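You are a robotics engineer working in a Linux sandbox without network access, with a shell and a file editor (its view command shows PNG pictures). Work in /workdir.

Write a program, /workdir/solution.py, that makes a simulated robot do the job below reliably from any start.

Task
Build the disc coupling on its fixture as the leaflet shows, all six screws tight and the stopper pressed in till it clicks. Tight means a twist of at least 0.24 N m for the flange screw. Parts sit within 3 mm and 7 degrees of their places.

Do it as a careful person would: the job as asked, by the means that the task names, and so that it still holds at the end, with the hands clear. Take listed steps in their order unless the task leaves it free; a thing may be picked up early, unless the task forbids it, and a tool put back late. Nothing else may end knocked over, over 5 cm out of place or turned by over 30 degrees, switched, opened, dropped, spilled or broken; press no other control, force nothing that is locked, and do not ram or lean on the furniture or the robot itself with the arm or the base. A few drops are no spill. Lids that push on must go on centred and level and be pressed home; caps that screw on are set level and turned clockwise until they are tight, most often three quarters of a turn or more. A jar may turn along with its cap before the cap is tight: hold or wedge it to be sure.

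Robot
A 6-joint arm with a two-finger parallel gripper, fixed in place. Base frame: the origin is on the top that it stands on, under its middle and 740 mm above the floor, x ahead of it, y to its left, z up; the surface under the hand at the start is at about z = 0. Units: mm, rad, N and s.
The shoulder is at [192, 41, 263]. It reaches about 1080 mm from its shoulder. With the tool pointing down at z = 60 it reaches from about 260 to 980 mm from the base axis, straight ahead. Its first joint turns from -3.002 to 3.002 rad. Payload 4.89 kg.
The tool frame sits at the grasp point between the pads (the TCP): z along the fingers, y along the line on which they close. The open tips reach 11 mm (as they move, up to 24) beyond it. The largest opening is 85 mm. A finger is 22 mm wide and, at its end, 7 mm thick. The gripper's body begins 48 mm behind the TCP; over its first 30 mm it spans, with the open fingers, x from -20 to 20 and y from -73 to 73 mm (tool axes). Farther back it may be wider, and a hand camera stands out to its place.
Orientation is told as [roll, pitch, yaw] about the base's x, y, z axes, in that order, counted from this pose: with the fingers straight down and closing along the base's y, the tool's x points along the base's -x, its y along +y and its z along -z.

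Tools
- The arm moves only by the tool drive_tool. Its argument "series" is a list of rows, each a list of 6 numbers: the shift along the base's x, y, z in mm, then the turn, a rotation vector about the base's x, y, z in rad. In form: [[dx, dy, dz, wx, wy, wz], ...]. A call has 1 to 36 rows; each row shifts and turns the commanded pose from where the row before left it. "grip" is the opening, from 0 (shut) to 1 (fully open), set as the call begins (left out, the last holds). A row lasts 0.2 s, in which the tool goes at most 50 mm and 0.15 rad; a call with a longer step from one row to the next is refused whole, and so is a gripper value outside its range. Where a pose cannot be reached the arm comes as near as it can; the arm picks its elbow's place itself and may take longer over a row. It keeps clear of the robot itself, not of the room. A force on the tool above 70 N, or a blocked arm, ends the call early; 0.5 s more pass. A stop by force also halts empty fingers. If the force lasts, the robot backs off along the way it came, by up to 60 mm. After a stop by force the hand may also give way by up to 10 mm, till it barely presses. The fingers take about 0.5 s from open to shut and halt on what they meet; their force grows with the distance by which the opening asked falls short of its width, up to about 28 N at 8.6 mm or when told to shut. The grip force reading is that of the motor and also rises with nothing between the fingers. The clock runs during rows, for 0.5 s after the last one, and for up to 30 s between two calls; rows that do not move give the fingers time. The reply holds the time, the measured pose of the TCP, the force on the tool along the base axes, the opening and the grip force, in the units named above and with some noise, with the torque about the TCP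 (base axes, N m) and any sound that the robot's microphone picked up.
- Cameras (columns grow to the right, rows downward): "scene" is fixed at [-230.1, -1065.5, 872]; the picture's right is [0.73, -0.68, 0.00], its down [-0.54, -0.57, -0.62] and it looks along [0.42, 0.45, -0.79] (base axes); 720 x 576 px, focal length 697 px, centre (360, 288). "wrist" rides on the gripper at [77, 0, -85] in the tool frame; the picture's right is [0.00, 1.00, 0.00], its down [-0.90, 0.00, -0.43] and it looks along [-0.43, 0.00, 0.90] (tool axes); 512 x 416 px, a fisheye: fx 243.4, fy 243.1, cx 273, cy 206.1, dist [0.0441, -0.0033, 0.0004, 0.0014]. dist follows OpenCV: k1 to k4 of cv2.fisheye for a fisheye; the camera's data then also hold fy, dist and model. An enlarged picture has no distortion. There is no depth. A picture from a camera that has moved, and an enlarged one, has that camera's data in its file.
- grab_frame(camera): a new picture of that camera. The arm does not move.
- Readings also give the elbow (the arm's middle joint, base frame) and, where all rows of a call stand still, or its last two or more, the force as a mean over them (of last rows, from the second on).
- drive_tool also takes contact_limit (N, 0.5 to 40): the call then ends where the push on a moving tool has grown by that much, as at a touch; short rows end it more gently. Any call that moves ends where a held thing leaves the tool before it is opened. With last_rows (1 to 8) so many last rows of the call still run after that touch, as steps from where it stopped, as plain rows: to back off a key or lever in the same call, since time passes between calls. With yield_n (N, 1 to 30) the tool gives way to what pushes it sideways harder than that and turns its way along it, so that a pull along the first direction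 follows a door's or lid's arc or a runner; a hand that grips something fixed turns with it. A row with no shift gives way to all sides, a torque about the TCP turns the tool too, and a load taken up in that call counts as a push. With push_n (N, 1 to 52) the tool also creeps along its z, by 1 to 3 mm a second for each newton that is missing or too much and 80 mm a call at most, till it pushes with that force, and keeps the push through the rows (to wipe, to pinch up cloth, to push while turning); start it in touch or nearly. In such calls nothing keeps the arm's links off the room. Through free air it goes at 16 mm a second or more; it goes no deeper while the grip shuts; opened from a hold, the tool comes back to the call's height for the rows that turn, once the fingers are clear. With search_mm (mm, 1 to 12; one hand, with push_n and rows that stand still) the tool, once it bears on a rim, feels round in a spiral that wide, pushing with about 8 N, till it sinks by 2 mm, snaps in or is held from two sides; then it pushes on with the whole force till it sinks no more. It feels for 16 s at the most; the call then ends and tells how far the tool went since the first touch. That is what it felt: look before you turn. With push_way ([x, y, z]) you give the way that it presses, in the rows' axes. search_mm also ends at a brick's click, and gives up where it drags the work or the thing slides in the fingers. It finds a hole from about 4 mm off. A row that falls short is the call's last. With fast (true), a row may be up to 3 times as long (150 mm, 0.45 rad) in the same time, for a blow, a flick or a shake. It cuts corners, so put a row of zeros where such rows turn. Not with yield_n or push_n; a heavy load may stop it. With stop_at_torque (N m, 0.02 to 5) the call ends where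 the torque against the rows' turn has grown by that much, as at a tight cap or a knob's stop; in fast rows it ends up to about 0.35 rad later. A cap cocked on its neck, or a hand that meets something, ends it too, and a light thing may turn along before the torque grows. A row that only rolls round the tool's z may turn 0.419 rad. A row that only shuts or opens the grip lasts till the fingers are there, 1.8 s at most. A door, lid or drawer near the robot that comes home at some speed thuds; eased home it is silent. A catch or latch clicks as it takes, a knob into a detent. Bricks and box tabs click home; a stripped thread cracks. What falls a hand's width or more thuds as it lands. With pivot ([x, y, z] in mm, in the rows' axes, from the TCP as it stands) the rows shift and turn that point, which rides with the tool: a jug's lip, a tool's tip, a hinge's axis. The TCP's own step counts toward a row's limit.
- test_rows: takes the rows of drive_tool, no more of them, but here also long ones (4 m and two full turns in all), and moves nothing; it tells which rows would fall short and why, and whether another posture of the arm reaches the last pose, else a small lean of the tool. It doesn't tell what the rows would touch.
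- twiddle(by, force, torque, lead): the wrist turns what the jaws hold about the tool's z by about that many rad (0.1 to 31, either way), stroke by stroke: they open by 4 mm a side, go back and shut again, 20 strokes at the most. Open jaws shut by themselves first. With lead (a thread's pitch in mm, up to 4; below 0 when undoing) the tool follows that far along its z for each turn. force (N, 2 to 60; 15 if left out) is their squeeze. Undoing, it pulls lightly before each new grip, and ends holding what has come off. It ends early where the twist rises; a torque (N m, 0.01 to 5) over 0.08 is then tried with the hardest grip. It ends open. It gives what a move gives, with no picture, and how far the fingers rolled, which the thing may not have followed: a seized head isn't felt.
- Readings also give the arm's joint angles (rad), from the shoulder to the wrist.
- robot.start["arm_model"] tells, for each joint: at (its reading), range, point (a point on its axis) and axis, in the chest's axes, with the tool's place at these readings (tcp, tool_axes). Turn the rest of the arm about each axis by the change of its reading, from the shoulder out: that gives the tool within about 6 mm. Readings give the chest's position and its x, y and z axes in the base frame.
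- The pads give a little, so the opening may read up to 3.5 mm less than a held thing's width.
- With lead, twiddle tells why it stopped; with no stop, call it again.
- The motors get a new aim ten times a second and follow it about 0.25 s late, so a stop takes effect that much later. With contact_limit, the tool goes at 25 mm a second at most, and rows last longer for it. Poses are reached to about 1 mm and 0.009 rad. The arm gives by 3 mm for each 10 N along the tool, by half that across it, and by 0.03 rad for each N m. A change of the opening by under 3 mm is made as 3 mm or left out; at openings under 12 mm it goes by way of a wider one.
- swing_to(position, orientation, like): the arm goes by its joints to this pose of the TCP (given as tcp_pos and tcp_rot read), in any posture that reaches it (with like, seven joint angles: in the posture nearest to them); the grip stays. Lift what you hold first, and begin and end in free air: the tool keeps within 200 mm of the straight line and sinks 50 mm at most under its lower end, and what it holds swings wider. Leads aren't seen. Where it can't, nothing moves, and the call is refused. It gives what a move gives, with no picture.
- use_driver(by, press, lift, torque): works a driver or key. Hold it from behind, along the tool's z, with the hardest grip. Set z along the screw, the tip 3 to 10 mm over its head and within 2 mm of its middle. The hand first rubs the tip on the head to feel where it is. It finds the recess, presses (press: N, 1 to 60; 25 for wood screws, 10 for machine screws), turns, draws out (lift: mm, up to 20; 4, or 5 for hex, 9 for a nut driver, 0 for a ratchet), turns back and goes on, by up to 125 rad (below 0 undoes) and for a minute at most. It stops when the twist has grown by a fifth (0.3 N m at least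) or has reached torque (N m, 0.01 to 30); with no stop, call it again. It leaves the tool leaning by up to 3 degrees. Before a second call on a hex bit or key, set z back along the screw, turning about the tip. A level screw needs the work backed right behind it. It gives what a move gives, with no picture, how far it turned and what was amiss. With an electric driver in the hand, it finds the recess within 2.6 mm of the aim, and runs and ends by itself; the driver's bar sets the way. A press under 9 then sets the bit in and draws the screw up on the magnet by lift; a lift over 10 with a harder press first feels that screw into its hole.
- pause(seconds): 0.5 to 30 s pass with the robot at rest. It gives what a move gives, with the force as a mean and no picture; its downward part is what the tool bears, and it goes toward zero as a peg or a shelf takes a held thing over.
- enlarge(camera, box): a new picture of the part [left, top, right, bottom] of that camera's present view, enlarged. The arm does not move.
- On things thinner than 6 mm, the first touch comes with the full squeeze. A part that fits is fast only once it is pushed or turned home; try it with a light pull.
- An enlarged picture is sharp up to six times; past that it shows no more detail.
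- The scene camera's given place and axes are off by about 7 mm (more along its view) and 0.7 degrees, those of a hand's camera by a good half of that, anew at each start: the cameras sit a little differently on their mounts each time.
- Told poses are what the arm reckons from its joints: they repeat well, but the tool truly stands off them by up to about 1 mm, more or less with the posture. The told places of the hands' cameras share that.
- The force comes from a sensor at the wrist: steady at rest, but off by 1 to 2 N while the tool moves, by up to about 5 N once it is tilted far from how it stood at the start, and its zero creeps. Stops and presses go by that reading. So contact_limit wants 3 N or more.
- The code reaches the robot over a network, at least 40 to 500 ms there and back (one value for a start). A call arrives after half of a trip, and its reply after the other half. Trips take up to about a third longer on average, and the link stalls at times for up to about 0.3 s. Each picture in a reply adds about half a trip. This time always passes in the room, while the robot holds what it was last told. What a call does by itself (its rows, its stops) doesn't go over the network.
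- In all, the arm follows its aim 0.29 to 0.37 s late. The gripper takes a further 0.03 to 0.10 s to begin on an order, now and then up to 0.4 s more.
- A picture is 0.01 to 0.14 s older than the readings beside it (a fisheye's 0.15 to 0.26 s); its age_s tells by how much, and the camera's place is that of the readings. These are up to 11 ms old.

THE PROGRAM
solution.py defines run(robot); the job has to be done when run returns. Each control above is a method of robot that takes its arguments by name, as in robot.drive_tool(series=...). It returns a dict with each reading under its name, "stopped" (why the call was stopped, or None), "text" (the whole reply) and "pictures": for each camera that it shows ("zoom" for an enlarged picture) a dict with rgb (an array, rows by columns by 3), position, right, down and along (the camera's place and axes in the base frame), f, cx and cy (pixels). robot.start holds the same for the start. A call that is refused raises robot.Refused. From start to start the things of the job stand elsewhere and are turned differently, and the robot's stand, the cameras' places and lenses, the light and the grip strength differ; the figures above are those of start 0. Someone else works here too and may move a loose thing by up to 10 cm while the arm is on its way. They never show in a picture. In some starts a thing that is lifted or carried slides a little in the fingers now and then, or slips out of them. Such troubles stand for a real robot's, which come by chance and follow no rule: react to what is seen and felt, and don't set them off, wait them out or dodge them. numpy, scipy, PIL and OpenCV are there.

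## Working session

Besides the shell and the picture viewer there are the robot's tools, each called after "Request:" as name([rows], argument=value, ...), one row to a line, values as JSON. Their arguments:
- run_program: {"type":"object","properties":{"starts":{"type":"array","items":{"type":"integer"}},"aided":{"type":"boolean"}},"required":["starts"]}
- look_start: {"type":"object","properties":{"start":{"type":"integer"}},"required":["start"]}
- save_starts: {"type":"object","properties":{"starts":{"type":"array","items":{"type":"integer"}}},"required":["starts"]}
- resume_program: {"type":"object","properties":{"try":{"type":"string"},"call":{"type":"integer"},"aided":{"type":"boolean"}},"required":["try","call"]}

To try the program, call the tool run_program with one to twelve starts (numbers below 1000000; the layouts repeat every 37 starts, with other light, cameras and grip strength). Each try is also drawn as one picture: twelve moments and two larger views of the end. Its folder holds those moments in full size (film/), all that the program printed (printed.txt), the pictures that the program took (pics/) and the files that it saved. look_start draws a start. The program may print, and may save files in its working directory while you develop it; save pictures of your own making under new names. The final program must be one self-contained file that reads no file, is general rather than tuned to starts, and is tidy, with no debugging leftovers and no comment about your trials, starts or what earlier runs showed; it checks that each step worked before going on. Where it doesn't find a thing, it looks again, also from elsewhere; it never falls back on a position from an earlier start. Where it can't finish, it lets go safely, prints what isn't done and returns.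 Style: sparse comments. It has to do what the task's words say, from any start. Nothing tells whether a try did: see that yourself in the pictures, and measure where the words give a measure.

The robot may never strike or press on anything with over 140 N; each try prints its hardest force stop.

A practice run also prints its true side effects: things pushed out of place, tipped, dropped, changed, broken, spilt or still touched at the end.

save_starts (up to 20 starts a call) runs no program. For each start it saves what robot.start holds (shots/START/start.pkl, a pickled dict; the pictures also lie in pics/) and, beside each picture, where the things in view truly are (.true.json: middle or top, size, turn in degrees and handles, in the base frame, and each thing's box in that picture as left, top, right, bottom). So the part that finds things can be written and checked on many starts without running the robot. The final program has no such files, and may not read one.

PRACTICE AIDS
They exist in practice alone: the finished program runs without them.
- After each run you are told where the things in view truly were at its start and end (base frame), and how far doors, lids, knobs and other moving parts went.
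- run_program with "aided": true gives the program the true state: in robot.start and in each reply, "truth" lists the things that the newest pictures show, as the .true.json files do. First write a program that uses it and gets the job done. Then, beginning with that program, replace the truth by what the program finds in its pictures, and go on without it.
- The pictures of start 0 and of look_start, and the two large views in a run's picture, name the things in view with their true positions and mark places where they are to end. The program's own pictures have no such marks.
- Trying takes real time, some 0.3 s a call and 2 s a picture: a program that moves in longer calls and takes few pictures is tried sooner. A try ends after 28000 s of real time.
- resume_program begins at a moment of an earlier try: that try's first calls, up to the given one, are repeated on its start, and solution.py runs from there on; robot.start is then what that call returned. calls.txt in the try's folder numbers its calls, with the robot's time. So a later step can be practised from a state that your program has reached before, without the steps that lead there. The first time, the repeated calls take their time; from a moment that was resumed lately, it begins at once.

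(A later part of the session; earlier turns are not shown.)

```bash
cd /workdir; cat src/g_bench.py
```

```text
# ---------------------------------------------------------------- looking, taking and putting

KIT = {'rack': 1, 'key': 1, 'holder': 1, 'thick hub': 1, 'thin hub': 1, 'disc': 1, 'stopper': 1, 'screw': 6, 'bush': 6}
# The search starts where the scene camera's axis is this high over the table.
SCENE_AIM = 115.0
ROUND_THE_FIXTURE = [(150, -130, 0), (170, 170, 0), (0, 300, 0), (-130, 170, 0), (-130, -110, 0), (0, -230, 0)]
# How far above its place each part first meets what it goes on to.
ENTRY = {'thick hub': 27.0, 'bush': 3.0, 'disc': 10.0, 'thin hub': 4.0, 'stopper': 8.0, 'screw': 16.0}


class Trouble(Exception):
    """The job cannot go on."""


class Mishap(Exception):
    """A step has to be tried again, after a new look at the table near this place."""

    def __init__(self, text, place=None):
        super().__init__(text)
        self.place = place


def viewpoint(point, height=440.0):
    """A pose from which the wrist camera looks down on a place, leaning outwards if it is far."""
    d = (point - FIRST_AXIS) * [1, 1, 0]
    for a in azimuth(d) + np.arange(0, 1.5, 0.04):
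        out = heading(a)
        for pull in range(0, 600, 15):
            R = turn(np.cross(out, UP) * np.arctan(pull / height)) @ turn(UP * a) @ DOWN
            eye = FIRST_AXIS * [1, 1, 0] + out * (max(norm(d) - 50, 400) - pull) + UP * height
            T = frame(eye - R @ MOUNT[:3, 3], R)
            found = solve_arm(shifted(T, out * 15))
            if found is not None and found[0][2] > 0.25:
                break
        if reachable(T) and solve_arm(T)[0][0] > -1.82:
            break
    return T


class Bench:
    """The arm, what is known of the table, and the thing in the hand with its pose there (hold)."""

    def __init__(self, robot):
        self.arm = Arm(robot)
        self.things, self.built, self.moved, self.wanted = [], [], [], []
        self.doubts, self.unsure, self.guessed = [], [], []
        self.room = self.grid = self.odds = self.held = self.hold = self.grip = None

    def loose(self, *kinds):
        return [t for t in self.things if t.kind in kinds and t not in self.built]

    def one(self, kind):
        if not self.loose(kind):
            raise Mishap('the %s is not in sight' % kind, self.things[0].middle)
        return self.loose(kind)[0]

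    def resting(self):
        return [t for t in self.things if t is not self.held]

    def others(self, thing):
        if self.held:
            self.held.T = self.arm.T @ self.hold
        return [t for t in beside(thing.middle, self.things) if t is not thing]

    # Moving

    def go(self, goal, width=None):
        arm = self.arm
        corners = [goal] if self.room is None else \
            self.room.route(arm.aim, goal, max(width or 0, arm.width), self.held, self.hold)
        path = [arm.aim]
        for T in corners:
            if norm(gap(path[-1], T)) > 1e-3:
                path += steps_between(path[-1], T, 45, 0.14) + [T]
        done = arm.run(path[1:] + [goal], free=True, **({} if width is None else {'grip': min(width / 85.1, 1.0)}))
        self.mind_load()
        if not done:
            arm.follow([goal], rest=1, free=True, contact_limit=10)
            self.mind_load()
        if norm(gap(arm.T, goal) * [1, 1, 1, 60, 60, 60]) > 8:
            if self.room is not None:
                self.room.banned.append(goal)
            raise Mishap('the arm did not get to its place')

    def rise(self, by, **options):
        self.arm.follow([within_reach(shifted(self.arm.aim, UP * by))], rest=1, free=True, **options)
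        self.mind_load()

    def mind_load(self):
        if self.held and self.arm.width < max(self.grip.width - 12, 0.45 * self.grip.width):
            thing, self.held = self.held, None
            self.things.remove(thing)
            raise Mishap('the %s slipped from the fingers' % thing.kind, self.arm.T[:3, 3])

    def leave_start(self):
        """Up to where nothing is in the way, after a swing away from the mast if that is near."""
        T, a = self.arm.aim, -1.7 - self.arm.reply['joint angles'][0]
        lift = UP * max(355 - T[2, 3], 0)
        if a > 0.1:
            self.arm.follow([swung(T, s) for s in np.linspace(0, a, 6)[1:]], rest=1)
        self.arm.follow([within_reach(shifted(self.arm.aim, lift))], rest=1, free=True)

    # Looking over the table

    def scan(self, point):
        self.go(viewpoint(point), None if self.held else 85.1)
        return [self.arm.enlarge([u - 78, v - 78, u + 78, v + 78]) for v in (78, 178) for u in (143, 273, 403)]

    def see_pads(self):
        """Finds the camera's mount from pictures of the finger pads."""
        arm, views = self.arm, []
        for width in (21, 50, 85.1):
            arm.grip(width, 5)
            views.append(arm.zoom(carry(arm.T, pad_shape(arm.width).edges[:, :3]), 12))
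            views[-1].hand = None
        arm.mount = mount_from(views)
        return views

    def find_fixture(self, middle):
        grid, views = Grid(frame(middle), 2.5), []
        for point in [middle] + [middle + 190 * heading(a) for a in TURNS[::4]]:
            views += self.scan(point)
            found = find('fixture', views, grid, [], 1, grid.within(middle, 420).astype(np.float32))
            if found and found[0][0] > 0.55:
                return found[0][1], views
        raise Trouble('the fixture was not found')

    def calibrate(self, pads, sights, views):
        self.arm.mount, _ = calibrated(self.arm.mount, pads, sights, FAR)
        for view in views:
            view.C = view.tool @ self.arm.mount

    def survey(self):
        scene = self.arm.robot.start['pictures']['scene']
        eye, along = np.array(scene['position']), np.array(scene['along'])
        middle = (eye - along * (eye[2] - SCENE_AIM) / along[2]) * [1, 1, 0]
        self.leave_start()
        self.go(viewpoint(middle))
        pads = self.see_pads()
        fixture, views = self.find_fixture(middle)
        for point in carry(fixture.T, ROUND_THE_FIXTURE):
            views += self.scan(point)
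        far = best_views(views, fixture.middle, 70, 7)
        self.calibrate(pads, [(fixture, far)], views)
        self.go(upright_tool(fixture.middle + UP * 300, azimuth(fixture.middle - FIRST_AXIS)))
        self.calibrate(pads, [(fixture, far + self.near_views(fixture, 110))], views)
        self.things.append(fixture)
        self.built.append(fixture)
        self.grid, coarse = Grid(fixture.T, 2.5), Grid(fixture.T, 5.0)
        self.room = Room(coarse, heights_seen(views, coarse), self.things)
        away = np.linalg.norm(self.grid.points - fixture.T[:3, 3], axis=2)
        on_mat = self.room.leaflet.distance(self.grid.points) > 5
        self.odds = (np.clip(1.55 - away / 600, 0, 1) * (away < 600) * on_mat).astype(np.float32)
        self.take_stock(views)
        if self.missing():
            self.look_about(fixture.middle, views)
        if not self.missing():
            self.odds[self.room.unknown(self.grid.points.reshape(-1, 3)).reshape(away.shape) < 3] *= 0.6

    def missing(self):
        counts = {kind: count - sum(t.kind == kind for t in self.things) for kind, count in KIT.items()}
        return {kind: count for kind, count in counts.items() if count > 0}

    def credit(self, thing):
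        """Less than 1 for a find that has led nowhere before."""
        return 0.85 ** sum(t.kind == thing.kind and clash(t, thing) for t in self.doubts) if thing else 1.0

    def enter(self, score, thing):
        """A part that shows poorly counts only if no better one turns up."""
        if score * self.credit(thing) > 0.68:
            self.things.append(thing)
        elif score > 0.42:
            self.unsure.append((score * self.credit(thing), thing))
        elif thing:
            self.doubts.append(thing)

    def take_stock(self, views):
        """Checks the loose things that these pictures show, and looks for those that are missing."""
        for thing in self.loose(*KIT):
            chosen = best_views(views, thing.middle, thing.shape.radius, 2)
            if chosen and thing is not self.held and unit(chosen[0].eye - thing.middle)[2] > 0.8:
                if fitted(chosen, thing.kind, [thing.T], 3, self.others(thing), [2, 2, 0.3, 0.01, 0.01, 0.05])[0] < 0.5:
                    self.things.remove(thing)
        for kind, count in self.missing().items():
            odds = self.odds.copy()
            for share, thing in [(0.75, t) for t in self.doubts] + [(0.0, t) for _, t in self.unsure]:
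                odds[self.grid.within(thing.middle, 14)] *= share if thing.kind == kind else 1.0
            for score, thing in find(kind, views, self.grid, self.resting(), count, odds):
                if kind in LYING and score < 0.75:
                    fits = [self.fit_part(thing, [view]) for view in self.near_views(thing, 150)] or [(score, thing)]
                    self.enter(np.mean([fit[0] for fit in fits]), max(fits, key=lambda fit: fit[0])[1])
                else:
                    self.things.append(thing)
        for key in self.loose('key'):
            chosen = best_views(views, key.middle, 60, 3)
            if len(chosen) > 1 and self.key_stand(key)[0]:
                key.T = self.fit_key(key, chosen)[1].T
        self.room.update()

    def look_about(self, place, views=()):
        """Looks near a place, then farther afield and on top of things, until nothing is missing."""
        views, fixture = list(views), self.things[0]
        inward = unit((fixture.middle - place) * [1, 1, 0] + [1, 0, 0])
        round_it = carry(fixture.T, 0.8 * np.array(ROUND_THE_FIXTURE))
        for points in ([place], [place + 130 * inward], round_it[::2], round_it[1::2]):
            for point in points:
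                local = np.clip(carry(inv(fixture.T), point), [-150, -300, 0], [300, 360, 0])
                views += self.scan(carry(fixture.T, local))
            self.take_stock(views)
            if not self.missing():
                break
        bases = [t for t in [fixture] + self.loose('rack', 'holder', *WIDE) if t is not self.held]
        for base in sorted(bases, key=lambda t: norm(t.middle - place)):
            if self.missing().keys() & LYING:
                self.look_on(base)
        for _, thing in sorted(self.unsure, key=lambda fit: -fit[0]):
            if thing.kind in self.missing() and not any(clash(thing, t) for t in self.loose(thing.kind)):
                self.things.append(thing)
                self.guessed.append(thing)
        self.unsure = []

    def near_views(self, thing, height):
        """Pictures of a thing from two sides."""
        views, yaw = [], azimuth(thing.middle - FIRST_AXIS)
        over = thing.middle + UP * (height + 90 * bool(self.held))
        for side in (-1, 1):
            for a in yaw + side * np.array([1.4, 0.9, 1.9, 0.4]):
                T = within_reach(upright_tool(over + heading(a) * 30, a))
                if self.room is None or self.room.pose_cost(T, (self.arm.width,), (), 0)[0] < BLOCKED:
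                    self.go(T)
                    views.append(self.arm.zoom(thing.corners, 4 + 10 * (thing.kind in LYING)))
                    break
        return [view for view in views if view]

    def look_on(self, base):
        """Looks for the missing small parts on top of a large thing."""
        views = self.near_views(base, 150)
        for kind in self.missing().keys() & LYING:
            fits, slots = [(0.0, None)], [t.T for t in self.wanted if t.kind == kind and base in self.built]
            for k in range(len(views)):
                fits += find_perched(kind, views[k:] + views[:k], base, self.resting(), slots)
            self.enter(*max(fits, key=lambda fit: fit[0] * self.credit(fit[1])))

    # Looking closely

    def key_stand(self, key):
        """The rack or holder that the key stands in and its hole there, or two times None."""
        holes = [(base, hole) for base in self.loose('holder', 'rack')
                 for hole in (RACK_HOLES if base.kind == 'rack' else [HOLDER_HOLE])]
        if holes and key is not self.held and tilt_of(key.T) < 0.5 and key.T[2, 3] < 20:
            away = [norm((carry(base.T, hole) - key.middle)[:2]) for base, hole in holes]
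            if min(away) < 24:
                return holes[np.argmin(away)]
        return None, None

    def fit_key(self, key, views):
        """A key that stands in a hole may lean about the middle of that hole."""
        base, hole = self.key_stand(key)
        T, along, spread = key.T, KEY_GRIP, [3, 3, 2, 0.05, 0.05, 0.1]
        if base:
            along, spread = (hole[2] - KEY_REST) / 2, [0.6, 0.6, 0.5, 0.08, 0.08, 0.15]
            R = T[:3, :3] if tilt_of(T) < 0.15 else turn(UP * yaw_of(T))
            T = frame(carry(base.T, hole - UP * along), R) @ frame(-UP * along)
        return key_fit(views, T, along, spread, self.others(key))

    def fit_part(self, thing, views):
        tilt = tilt_of(thing.T)
        plain = thing.corners[:, 2].min() < 6 and min(abs(tilt - a) for a in (0, 1.36, TAU / 4, TAU / 2)) < 0.03
        round_one = thing.kind in LYING and abs(np.cos(tilt)) > 0.8
        turns = [0.0] if round_one else np.arange(-4, 5) * (0.07 if thing.kind in LYING else 0.025)
        poses = [frame(thing.middle) @ flat(0, 0, 0, a) @ frame(-thing.middle) @ thing.T for a in turns]
        loose = [3, 3, 0.2, 1e-3, 1e-3, 0.2] if plain else [3, 3, 1.0, 0.06, 0.06, 0.2]
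        others, rivals = self.others(thing), []
        score, fit = fitted(views, thing.kind, poses, 7, others, loose)
        if thing.kind in WIDE and score < 0.75:
            raised = Thing(thing.kind, shifted(thing.T, UP * 5 * plain))
            rivals = [hunted(views, raised, [0, 0, 7, 0.12, 0.12, 0.2], 14, others)]
        elif thing.kind == 'stopper' or thing.kind in LYING and score < 0.6:
            rivals = [best_rest(views, thing.kind, thing.middle * [1, 1, 0], others)]
            if is_near_big(thing.middle, others):
                rivals.append(hunted(views, thing, [0, 0, 3, 0.2, 0.2, 0.2], 7, others, count=150))
        return max([(score, fit)] + [rival for rival in rivals if rival[0] > score + 0.1], key=lambda fit: fit[0])

    def look(self, thing):
        """Fits a loose thing's pose anew from near by."""
        is_key, score = thing.kind == 'key', 0.0
        if is_key and self.key_stand(thing)[0]:
            self.look(self.key_stand(thing)[0])
        view = self.arm.zoom(thing.corners, 16 if is_key else 7)
        if view:
            score, fit = (self.fit_key if is_key else self.fit_part)(thing, [view])
        if score < (0.58 if thing.kind in ('key', 'stopper', *WIDE) else 0.42):
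            self.things.remove(thing)
            self.doubts.append(thing)
            raise Mishap('the %s is not where it was' % thing.kind, thing.middle)
        thing.T = fit.T

    def refit(self, thing, loose, T=None):
        """The pose of a built part as it shows from here, and how well it does."""
        T = thing.T if T is None else T
        view = self.arm.zoom(Thing(thing.kind, T).corners, 3)
        if view is None:
            return T, 0.0
        return refine([view], model(thing.kind), T, np.array(loose), self.others(thing))

    def check_hold(self):
        """Fits the held thing's pose in the hand anew; it may have slid between the pads."""
        thing = self.held
        view = self.arm.zoom(Thing(thing.kind, self.arm.T @ self.hold).corners, 6)
        if view is None:
            return False
        fit = held_key if thing.kind == 'key' else held_part
        score, T = fit(view, Thing(thing.kind, view.tool @ self.hold), self.others(thing))
        seen = score > (0.55 if thing.kind in WIDE else 0.3)
        if seen:
            self.hold = inv(view.tool) @ T
        return seen

    # Taking and putting

    def take(self, thing, grip):
        arm, hover = self.arm, hover_of(thing.kind)
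        self.go(shifted(grip.tool, UP * hover), grip.opening)
        local = inv(thing.T) @ grip.tool
        self.look(thing)
        planned = thing.T @ local
        grip = min((g for g in grips(thing, True) if g.opening == grip.opening),
                   key=lambda g: norm(gap(g.tool, planned) * [1, 1, 1, 200, 200, 200]), default=grip)
        if self.room.grip_cost(thing, grip, give=1.0)[0] >= BLOCKED:
            raise Mishap('there is no room for the fingers at the %s' % thing.kind)
        top = max(thing.corners[:, 2].max() - (grip.tool[2, 3] - tip_reach(grip.opening)), 0)
        up = thing.T[:3, 2] if thing.kind == 'disc' else UP
        arm.follow([shifted(grip.tool, up * min(top + 5, hover))], rest=2, free=True)
        arm.follow([grip.tool], step=5, rest=1, contact_limit=5)
        if arm.T[2, 3] - grip.tool[2, 3] > 2.0:
            self.room.banned.append(planned)
            self.rise(hover)
            raise Mishap('the fingers met something at the %s' % thing.kind, thing.middle)
        arm.grip(0)
        if abs(arm.width + 0.6 - grip.width) > 2.6:
            self.room.banned.append(planned)
            arm.grip(grip.opening)
            self.rise(hover)
            self.things.remove(thing)
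            raise Mishap('the fingers missed the %s' % thing.kind, thing.middle)
        self.held, self.grip, self.hold = thing, grip, inv(arm.T) @ thing.T
        self.hold[1, 3] = (inv(grip.tool) @ thing.T)[1, 3]
        self.rise(hover + 8, step=15)

    def lower(self, target, entry, limit=6):
        """Brings the held thing down on to its place; gives how far above that it stopped."""
        arm, tool = self.arm, target @ inv(self.hold)
        arm.follow([shifted(tool, UP * (entry + 4))], step=20, rest=2, free=True)
        arm.follow([shifted(tool, UP * -1.5 * (self.held.kind != 'screw'))], step=2, rest=1, contact_limit=limit)
        self.mind_load()
        return arm.T[2, 3] - tool[2, 3]

    def let_go(self, rise=42):
        thing, self.held = self.held, None
        thing.T = self.arm.T @ self.hold
        self.arm.grip(release_width(self.grip.width))
        if thing.kind == 'key' and self.grip.width < 10:
            # Out from under the handle.
            self.arm.follow([self.arm.aim @ frame(UP * -30)], step=10, rest=1, free=True)
        self.rise(rise, step=15)

    def choose_place(self, targets):
        return self.room.placing(self.held, self.hold, self.grip.width, targets, self.arm.roll, {}, give=1.0)[1]

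    def resting_places(self, thing, onward):
        """Lists of poses on the open table, first those from which the thing can go on to an onward target."""
        spots, kind = self.room.free_spots(thing, 3), thing.kind
        up = [flat(p[0], p[1], 0, a) for p in spots for a in TURNS[::2]]
        down = [lying(kind, T[:3, 3], yaw_of(T)) for T in up if kind in LYING]
        if kind == 'key':
            down = [T @ frame(UP * z, turn([0, tilt, 0]) @ turn(UP * (roll + a))) @ frame(-thing.shape.middle)
                    for z, tilt, roll in ((6.5, 1.52, TAU / 4), (21.5, 1.24, 0)) for a in (0, TAU / 2) for T in up[:24]]
            yield self.room.handy(thing, down[:24] + down[48:72], onward, 12) if onward else []
            yield [shifted(T, UP * lift) for lift in (0, 6) for T in down]
        elif kind == 'screw':
            rests = [(None, 0.5), (None, 2.5), (1.6, 3.0), (1.85, 3.5)]
            for poses in (self.room.handy(thing, down, onward, 12) if onward else [], down):
                yield [lying(kind, carry(T, UP * LYING[kind][1]), azimuth(T[:3, 2]), *rest) for rest in rests for T in poses]
        else:
            yield [shifted(T, UP * lift) for lift in (0, 1.5, 3) for T in up]
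            for poses in (self.room.handy(thing, down, onward, 12) if onward else [], down):
                yield [shifted(T, UP * lift) for lift in (0.5, 2.5) for T in poses]

    def set_down(self, onward=(), places=None):
        """Puts the held thing down on the open table."""
        thing = self.held
        for targets in [places] if places else self.resting_places(thing, onward):
            target = self.choose_place(targets)
            if target is not None:
                self.go(shifted(target @ inv(self.hold), UP * 38))
                self.lower(target, 6, 4)
                self.let_go()
                if tilt_of(target) < 0.5:
                    thing.T = shifted(target, -UP * target[2, 3])
                elif thing.kind in LYING:
                    thing.T = lying(thing.kind, carry(target, UP * LYING[thing.kind][1]), azimuth(target[:3, 2]))
                return
        self.set_down() if places else self.shed()

    def shed(self):
        """Stands the held thing on an open place, whichever way it hangs, and lets it settle."""
        thing, spots = self.held, self.room.free_spots(self.held, 1)
        if not spots:
            raise Trouble('there is no place to put the %s down' % thing.kind)
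        tool = upright_tool(spots[0], azimuth(spots[0] - FIRST_AXIS))
        tool = shifted(tool, (spots[0] - carry(tool @ self.hold, thing.shape.middle)) * [1, 1, 0])
        low = min(Thing(thing.kind, tool @ self.hold).corners[:, 2].min(), -tip_reach(0))
        self.go(shifted(tool, UP * (38 - low)))
        self.arm.follow([shifted(tool, UP * (tip_reach(0) + 1))], step=3, contact_limit=4)
        self.let_go(70)
        self.things.remove(thing)
        raise Mishap('the %s had to be put down' % thing.kind, spots[0])

    def set_aside(self, thing, onward=()):
        """Moves a loose part to the open table, if the hand can get at it."""
        if self.room.can_grip(thing):
            for targets in self.resting_places(thing, onward):
                plan = self.room.plan([thing], targets, self.arm.roll, makeshift=True) if targets else Plan()
                if plan.thing:
                    self.take(thing, plan.grip)
                    self.set_down(places=targets)
                    return True
        return False

    def drag(self, thing):
        """Draws a part that the fingers cannot get round towards open space, under their shut tips."""
        movable = self.loose('key', *ENTRY) * (self.moved.count(thing) < 2)
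        found = None if thing.kind not in LYING or self.room.can_grip(thing, movable) else self.room.dragging(thing)
        if found:
            arm, (tool, way) = self.arm, found
            self.go(shifted(tool, UP * 36), 0)
            arm.follow([shifted(tool, UP * 5)], step=15, rest=2, free=True)
            if not arm.follow([shifted(tool, UP * -4)], step=1, rest=1, contact_limit=3):
                arm.follow([shifted(arm.aim, UP * -0.8), shifted(arm.aim, way - UP * 0.8)], step=2, rest=1)
            self.rise(4, step=1)
            self.rise(36)
            self.things.remove(thing)
            self.look_about(thing.middle)
        return found is not None

    def persist(self, step, what, tries=9):
        """Repeats a step until it gives a result, looking over the table after each mishap."""
        place = None
        for _ in range(tries):
            try:
                if place is not None:
                    self.look_about(place)
                place, result = None, step()
                if result:
                    return result
            except Mishap as mishap:
                print('%s: %s' % (what, mishap))
                place = mishap.place
        raise Trouble('%s failed' % what)
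```

```bash
cd /workdir; cat src/h_job.py
```

```text
# ---------------------------------------------------------------- the job

LEAD = 1.25 / TAU
LOOSE_SCREW = 4.2
TWIST = 0.30
FIRST_ROLL = -2.75
# How far above its place a part may stop and yet be in.
SLACK = {'thick hub': 12.5, 'stopper': 6.5, 'screw': 2.5}
TAPS = [(1.5, 0), (-1.5, 0), (0, 1.4), (0, -1.4), (2.8, 0), (-2.8, 0)]


def three_ways(z, yaw=0.0):
    return [flat(0, 0, z, yaw + k * TAU / 3) for k in range(3)]


def any_way(point, lifts=(0.0,)):
    return [flat(*(point + UP * lift), a) for lift in lifts for a in TURNS]


def is_straight(hold, tilt=0.12):
    """True for a key that sits deep between the pads, near the hand's axis and with its tip in sight."""
    handle = carry(hold, UP * KEY_GRIP)
    return angle(hold[:3, 2], -UP) < tilt and abs(hold[0, 0]) > 0.9 and abs(handle[0]) < 8 and handle[2] < 8 and \
        tip_shows(hold)


class Job(Bench):
    def __init__(self, robot):
        super().__init__(robot)
        self.key_yaw, self.tight = None, []

    # Parts

    def clear_the_fixture(self):
        """Moves parts away that the growing coupling would cover or hem in."""
        fixture = self.things[0]
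        stack = [Thing('thick hub', fixture.T @ flat(0, 0, z, z)) for z in (20, 39, 57.5)]
        for thing in beside(fixture.middle, self.loose('screw', 'bush', 'stopper', 'disc', 'thin hub'), 130):
            rest = self.loose('key', *ENTRY)
            self.things += stack
            free = self.room.can_grip(thing, rest)
            del self.things[-len(stack):]
            if not free or stack[0].distance(carry(thing.T, thing.shape.edges[:, :3])).min() < 3:
                if self.set_aside(thing) or self.drag(thing):
                    return False
        return True

    def fetch(self, kind, targets):
        """Takes up a part so that it can go to one of the targets, or else makes way for that."""
        self.one(kind)
        parts = self.loose(kind)
        plan = self.room.plan(parts, targets, self.arm.roll)
        if plan.thing:
            self.take(plan.thing, plan.grip)
            return True
        around = [t for part in parts for t in beside(part.middle, self.loose(*ENTRY), 90) if t.kind != kind]
        if not any(map(self.room.can_grip, parts)):
            around = [key for key in self.loose('key') if any(self.room.can_grip(t, [key]) for t in parts)] + around
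        for thing in sorted(parts + around, key=self.moved.count):
            self.moved.append(thing)
            if thing.kind == 'key':
                self.stow_key('rack' if self.key_is_in('holder') else 'holder')
                return False
            if self.set_aside(thing, targets if thing.kind == kind else ()) or self.drag(thing):
                return False
        self.room.daring = min(self.room.daring + 0.8, 2.4)
        for thing in [t for t in parts if t in self.guessed]:
            self.things.remove(thing)
            self.doubts.append(thing)
        raise Mishap('the hand cannot get at the %s' % kind, parts[0].middle)

    def insert(self, base, target, entry, slack):
        """Lowers the held thing into its place on the base; True once it is in."""
        arm, thing = self.arm, self.held
        local, tool = inv(base.T) @ target, target @ inv(self.hold)
        wide = thing.kind in WIDE
        for attempt in range(4):
            aside = -unit(tool[:3, 0] * [1, 1, 0]) * 70 * wide
            if thing.kind == 'key':
                aside = -8 * unit(tool[:3, 0] * [1, 1, 0]) if tip_shows(self.hold) else 45 * tool[:3, 1]
            stance = shifted(tool, aside + UP * (entry + (22 if wide else 10)))
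            self.go(stance if reachable(stance) else shifted(stance, -aside))
            if not self.check_hold():
                return False
            if base in self.built:
                T, score = self.refit(base, [0.7, 0.7, 0.4, 1e-3, 1e-3, 0.02])
            else:
                self.look(base)
                T, score = base.T, 1.0
            target = (T if score > 0.3 else base.T) @ local
            if norm(gap(tool, target @ inv(self.hold))[3:]) > 0.12:
                return False
            tool = target @ inv(self.hold)
            arm.follow([shifted(tool, UP * (stance[2, 3] - tool[2, 3]))], rest=1, free=True)
            left = self.lower(target, entry)
            if thing.kind in ('key', 'screw'):
                left = self.feel_in(target, left, slack)
            elif left > slack and attempt:
                arm.run([arm.aim] * 2, push_n=8, search_mm=3, push_way=[0, 0, -1])
                self.mind_load()
                left = arm.T[2, 3] - tool[2, 3] - 0.8
            if left <= slack and (thing.kind != 'screw' or self.stands_upright()):
                return True
            self.rise(max(entry + 10 - left, 6), step=5)
        self.room.banned.append(tool)
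        return False

    def feel_in(self, target, left, slack):
        """Taps round the hole until the tip drops in; gives how far above its place the held thing stopped."""
        across = unit(self.arm.aim[:3, 1] * [1, 1, 0])
        for a, b in TAPS:
            if left > slack:
                self.rise(3, step=3)
                left = self.lower(shifted(target, a * np.cross(across, UP) + b * across), left - 1)
        return left

    def stands_upright(self):
        T, score = self.refit(self.held, [1, 1, 1, 0.1, 0.1, 1e-3], self.arm.T @ self.hold)
        return score > 0.3 and tilt_of(T) < 0.15

    def confirm(self, thing, base, target):
        """True if the part is seen in its place; else it counts as loose again."""
        wide = thing.kind in WIDE
        least = 0.6 if wide else 0.3 if thing.kind == 'screw' else 0.45
        for a in (None, 0.0, 2.0, -2.0):
            if a is not None:
                yaw = azimuth(target[:3, 3] - FIRST_AXIS) + a
                self.go(upright_tool(target[:3, 3] + heading(yaw) * 30 + UP * 90, yaw), 60)
            T, score = self.refit(base, [1, 1, 0.1, 1e-3, 1e-3, 0.03]) if base is not self.things[0] else (base.T, 1.0)
            if score > 0.45:
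                target, base.T = T @ inv(base.T) @ target, T
            thing.T = target
            T, score = self.refit(thing, [1.5, 1.5, 1.5, 0.04, 0.04, 0.05])
            off = gap(target, T)
            if score > least and norm(off[:2]) < 2.2 and abs(off[2]) < 2.2 - 0.5 * wide and tilt_of(T) < 0.1 - 0.06 * wide:
                thing.T = self.refit(thing, [1, 1, 0.05, 1e-4, 1e-4, 0.05])[0] if wide else target
                self.built.append(thing)
                return True
            if score > least + 0.15 and a is not None:
                thing.T = T
                raise Mishap('the %s does not sit in its place' % thing.kind)
        self.things.remove(thing)
        raise Mishap('the %s is not seen in its place' % thing.kind, target[:3, 3])

    def fit(self, kind, base, slots, rest=0.0):
        """Brings a part of this kind to one of the slots on the base; it is let go there and sinks by rest."""
        def step():
            targets = [base.T @ slot for slot in slots]
            if self.held is None and not self.fetch(kind, targets):
                return None
            thing = self.held
            for _ in range(2 * (thing.kind == kind)):
                target = self.choose_place(targets) if self.check_hold() else None
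                if target is not None and self.insert(base, target, ENTRY[kind], SLACK.get(kind, 1.6)):
                    self.let_go()
                    height = base.T[2, 3] + rest if rest else (thing.T if kind == 'stopper' else target)[2, 3]
                    return self.confirm(thing, base, shifted(target, UP * (height - target[2, 3]))) and thing
            return self.set_down(targets if thing.kind == kind else ())
        self.room.daring, self.moved = 0.0, []
        self.wanted = [Thing(kind, base.T @ shifted(slots[0], UP * (rest - slots[0][2, 3]) * bool(rest)))]
        if kind in WIDE:
            with suppress(Trouble):
                self.persist(self.clear_the_fixture, 'clearing the fixture', 6)
        return self.persist(step, 'fitting a ' + kind, 14)

    def fit_bushes(self, base, holes, z):
        for k in holes:
            self.fit('bush', base, any_way(bolt(k) + UP * z))

    def fit_screws(self, base, z):
        seats = [bolt(k) + UP * z for k in (1, 3, 5)]
        screws = [self.fit('screw', base, any_way(seat, (12, 14.5, 17)), z + LOOSE_SCREW)
                  for seat in seats]
        for screw, seat in zip(screws, seats):
            self.persist(lambda: self.stroke(screw, base, seat), 'tightening a screw', 24)
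            self.tight.append(screw)

    # The key

    def straight_grip(self, key):
        """The best grip from straight behind, or None."""
        rated = [(self.room.grip_cost(key, grip), grip) for grip in grips(key)
                 if is_straight(inv(grip.tool) @ key.T, 0.05)]
        rated = [(cost + 0.25 * abs(roll - self.arm.roll), grip) for (cost, roll), grip in rated if cost < BLOCKED]
        return min(rated, key=lambda r: r[0])[1] if rated else None

    def rack_stands(self, key):
        """Poses in the rack's empty holes from which the key can be taken from straight behind."""
        holes = [p for p in carry(self.one('rack').T, RACK_HOLES)
                 if all(t.kind in ('rack', 'key') for t in beside(p + UP * 12, self.things, 22))]
        poses = [flat(p[0], p[1], KEY_REST, a) for p in sorted(holes, key=lambda p: norm(p - FIRST_AXIS))[:4]
                 for a in TURNS[::2]]
        was, stands = key.T, []
        for key.T in poses:
            stands += [key.T] * (self.straight_grip(key) is not None)
        key.T = was
        return stands

    def holder_stands(self):
        x, y, _ = self.one('holder').middle
        return [flat(x, y, KEY_REST, self.key_yaw + a) for a in (0, 0.12, -0.12, 0.24, -0.24)]

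    def move_key(self, home):
        """Stands the key in the holder if that is asked for and can be reached, else in the rack."""
        key, rack = self.one('key'), self.one('rack')
        spare = self.rack_stands(key)
        stands = [(self.one('holder'), self.holder_stands()),
                  (rack, self.room.handy(key, spare, self.holder_stands(), 12))] if home else []
        stands.append((rack, spare))
        if self.held is None:
            plans = (self.room.plan([key], targets, self.arm.roll, makeshift=True) for _, targets in stands if targets)
            plan = next((plan for plan in plans if plan.thing), None)
            if plan:
                self.take(key, plan.grip)
            elif not self.set_aside(key, spare):
                self.room.daring = min(self.room.daring + 0.8, 2.4)
                raise Mishap('the hand cannot get at the key', key.middle)
        if self.held:
            self.check_hold()
            for base, targets in (stand for stand in stands for _ in range(2)):
                target = self.choose_place(targets)
                if target is not None and self.insert(base, target, base.shape.hi[2] - KEY_REST, 4.0):
                    self.let_go(55)
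                    return self.look(key)
            self.set_down(spare)

    def key_is_in(self, *kinds):
        return self.key_stand(self.one('key'))[0] in self.loose(*kinds)

    def stow_key(self, *kinds):
        self.persist(lambda: self.key_is_in(*kinds) or self.move_key('holder' in kinds), 'putting the key away')

    def fetch_key(self):
        """One step towards holding the key along the hand's axis; True once it is."""
        key = self.one('key')
        grip = None if self.held else self.straight_grip(key)
        if grip:
            self.take(key, grip)
        elif not (self.held and is_straight(self.hold)):
            self.move_key(False)
        return self.held is key

    # Screws

    def key_pose(self, tip, roll):
        """The tool's pose that stands the key upright with its tip at a point and the last joint at roll."""
        R = upright_tool(tip, 0.0)[:3, :3]
        for _ in range(2):
            R = swing(R @ self.hold[:3, 2], UP) @ R
            T = frame(tip - R @ self.hold[:3, 3], R)
            R = turn(-UP * (roll - solve_arm(T)[0][5])) @ R
        return frame(tip - R @ self.hold[:3, 3], R)

    def key_turned(self, by):
        return self.arm.aim @ rolled(self.hold, -by) @ inv(self.hold)

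    @property
    def tip(self):
        return carry(self.arm.T, self.hold[:3, 3])

    def sight_screw(self, screw, base, seat):
        """Holds the key over the screw and finds both from there; False if the key has slid too far."""
        pose = self.key_pose(carry(base.T, seat + UP * (HEAD_TOP + 18)), FIRST_ROLL)
        self.go(shifted(pose, -8 * pose[:3, 0]))
        if not self.check_hold() or not is_straight(self.hold):
            return False
        T, score = self.refit(base, [0.7, 0.7, 0.1, 1e-3, 1e-3, 0.02])
        hole = carry(T if score > 0.3 else base.T, seat)
        screw.T = frame([hole[0], hole[1], screw.T[2, 3]])
        T, score = self.refit(screw, [0.6, 0.6, 0.1, 1e-4, 1e-4, 1e-4])
        if score > 0.35 and norm((T - screw.T)[:2, 3]) < 1.6:
            screw.T[:2, 3] = T[:2, 3]
        return True

    def stroke(self, screw, base, seat):
        """Turns the screw as far as the wrist goes; True once it is tight."""
        if not (self.fetch_key() and self.sight_screw(screw, base, seat)):
            return False
        arm, top = self.arm, carry(base.T, seat)[2] + HEAD_TOP
        axis, zero = screw.T[:3, 3] * [1, 1, 0], np.r_[arm.force, arm.torque]
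        arm.follow([self.key_pose(axis + UP * (top + LOOSE_SCREW + 4), FIRST_ROLL)], step=8, rest=2, free=True)
        arm.follow([self.key_pose(axis + UP * (top - 8), FIRST_ROLL)], step=1.5, contact_limit=4)
        self.mind_load()
        head = np.clip(self.tip[2], screw.T[2, 3] + HEAD_TOP, top + LOOSE_SCREW + 1)
        twist = self.wrench(zero[5]) if self.run_down(axis, head, top, zero[5]) else None
        screw.T[2, 3] = (max(head - (arm.roll - FIRST_ROLL) * LEAD, top) if twist is None else top) - HEAD_TOP
        slack = self.draw_key(top + 18, zero)
        arm.run([rolled(arm.aim, a) for a in np.linspace(0, FIRST_ROLL - arm.roll, 15)[1:]], free=True)
        return twist is not None and twist - max(slack, zero[5]) > TWIST - 0.025

    def run_down(self, axis, head, top, zero):
        """Turns with a light press, feeling round for the recess; True when the twist rises with the key in it."""
        arm = self.arm
        for wobble in (0.0, 1.0, 1.8):
            if self.tip[2] < top - 8.5:
                return False
            tip, roll = carry(arm.aim, self.hold[:3, 3]), solve_arm(arm.aim)[0][5]
            sunk = self.tip[2] < head - 3.5
            tip[:2] = tip[:2] if sunk else axis[:2]
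            poses = [self.key_pose(tip + (not sunk) * wobble * np.sin(np.pi * k / 18) * heading(k * TAU / 6),
                                   roll + 0.098 * k) for k in range(1, 19)]
            if not arm.run(poses, push_n=8, stop_at_torque=0.1) or arm.torque[2] - zero > 0.08:
                for back in (0.0, -0.1):
                    arm.run([self.key_turned(back)] * 5, push_n=8)
                    self.mind_load()
                    if self.tip[2] < top - 2.5:
                        return True
                break
        return False

    def wrench(self, zero):
        """Turns in small steps until two readings in a row show enough twist; gives their mean."""
        arm, twists = self.arm, [zero, self.arm.torque[2]]
        while min(twists[-2:]) < zero + TWIST and len(twists) < 20 and arm.roll < 2.95:
            by = np.clip((zero + TWIST + 0.02 - twists[-1]) / 2.0, 0.012, 0.1)
            arm.follow([self.key_turned(by)], twist=0.05, rest=2)
            twists.append(arm.torque[2])
        return np.mean(twists[-2:])

    def draw_key(self, level, zero):
        """Eases the twist and draws the key out without lifting the work; gives the torque's reading at rest."""
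        arm = self.arm
        ease = max(arm.torque[2] - zero[5], 0) / 6.5
        for back in (ease + 0.09, 0.05, -0.1, 0.14, -0.09):
            arm.follow([shifted(self.key_turned(-back), UP * 0.35 * (arm.force[2] - zero[2]))], twist=0.05, rest=1)
            arm.follow([shifted(arm.aim, UP * 7.5)], step=2, rest=3)
            if arm.force[2] - zero[2] > -2.6:
                break
            arm.follow([shifted(arm.aim, UP * -7.5)], step=2, rest=2)
        slack = arm.torque[2]
        self.rise(max(level - self.tip[2], 3), step=8)
        return (slack + arm.torque[2]) / 2

    # The stopper

    def press(self, stopper, home):
        """Presses the stopper in with the shut finger tips."""
        arm = self.arm
        tool = upright_tool(home + UP * (18 + tip_reach(0)), yaw_of(arm.aim @ frame([0, 0, 0], DOWN)))
        self.go(shifted(tool, UP * 16), 0)
        arm.follow([shifted(tool, UP * -3)], step=1.5, contact_limit=4)
        for force in (20, 34, 48):
            if not arm.clicked:
                arm.run([arm.aim] * 12, push_n=force)
        self.rise(55, step=8)
        stopper.T = frame(home)
        T, score = self.refit(stopper, [0.5, 0.5, 2, 0.03, 0.03, 1e-3])
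        return arm.clicked or score > 0.5 and abs(T[2, 3] - home[2]) < 0.7

    # The whole

    def build(self):
        self.persist(lambda: self.room or self.survey() or True, 'looking over the table', 2)
        fixture = self.things[0]
        self.key_yaw = self.persist(lambda: [yaw_of(self.one('key').T)], 'finding the key')[0]
        thick = self.fit('thick hub', fixture, three_ways(20))
        self.fit_bushes(thick, (1, 3, 5), 11)
        disc = self.fit('disc', thick, three_ways(15.5))
        self.fit_screws(disc, 12)
        self.stow_key('holder', 'rack')
        self.fit_bushes(disc, (0, 2, 4), 9)
        thin = self.fit('thin hub', disc, three_ways(22, TAU / 6))
        self.fit_screws(thin, 8)
        self.stow_key('holder')
        self.arm.clicked = False
        stopper = self.fit('stopper', thin, any_way(UP * 24))
        self.persist(lambda: self.press(stopper, carry(thin.T, UP * 24)), 'pressing the stopper in', 3)

    def stand_clear(self):
        """Puts down whatever is still held, and lifts the hand away."""
        with suppress(Trouble, Mishap):
            if self.held and self.held.kind == 'key':
                self.stow_key('holder')
            elif self.held:
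                self.set_down()
        if self.held:
            self.arm.follow([shifted(self.arm.aim, UP * -self.arm.T[2, 3])], step=4, contact_limit=5)
            self.let_go()
        self.rise(max(200 - self.arm.T[2, 3], 0))

    def report(self):
        for kind in ENTRY:
            short = KIT[kind] - sum(t.kind == kind for t in self.built)
            if short:
                print('Not done: %d x %s not fitted' % (short, kind))
        if len(self.tight) < 6:
            print('Not done: %d screws not tight' % (6 - len(self.tight)))


def run(robot):
    job = Job(robot)
    try:
        job.build()
        print('The coupling is built.')
    except (Trouble, robot.Refused) as trouble:
        print('Not done: %s' % trouble)
        job.report()
    job.stand_clear()
```

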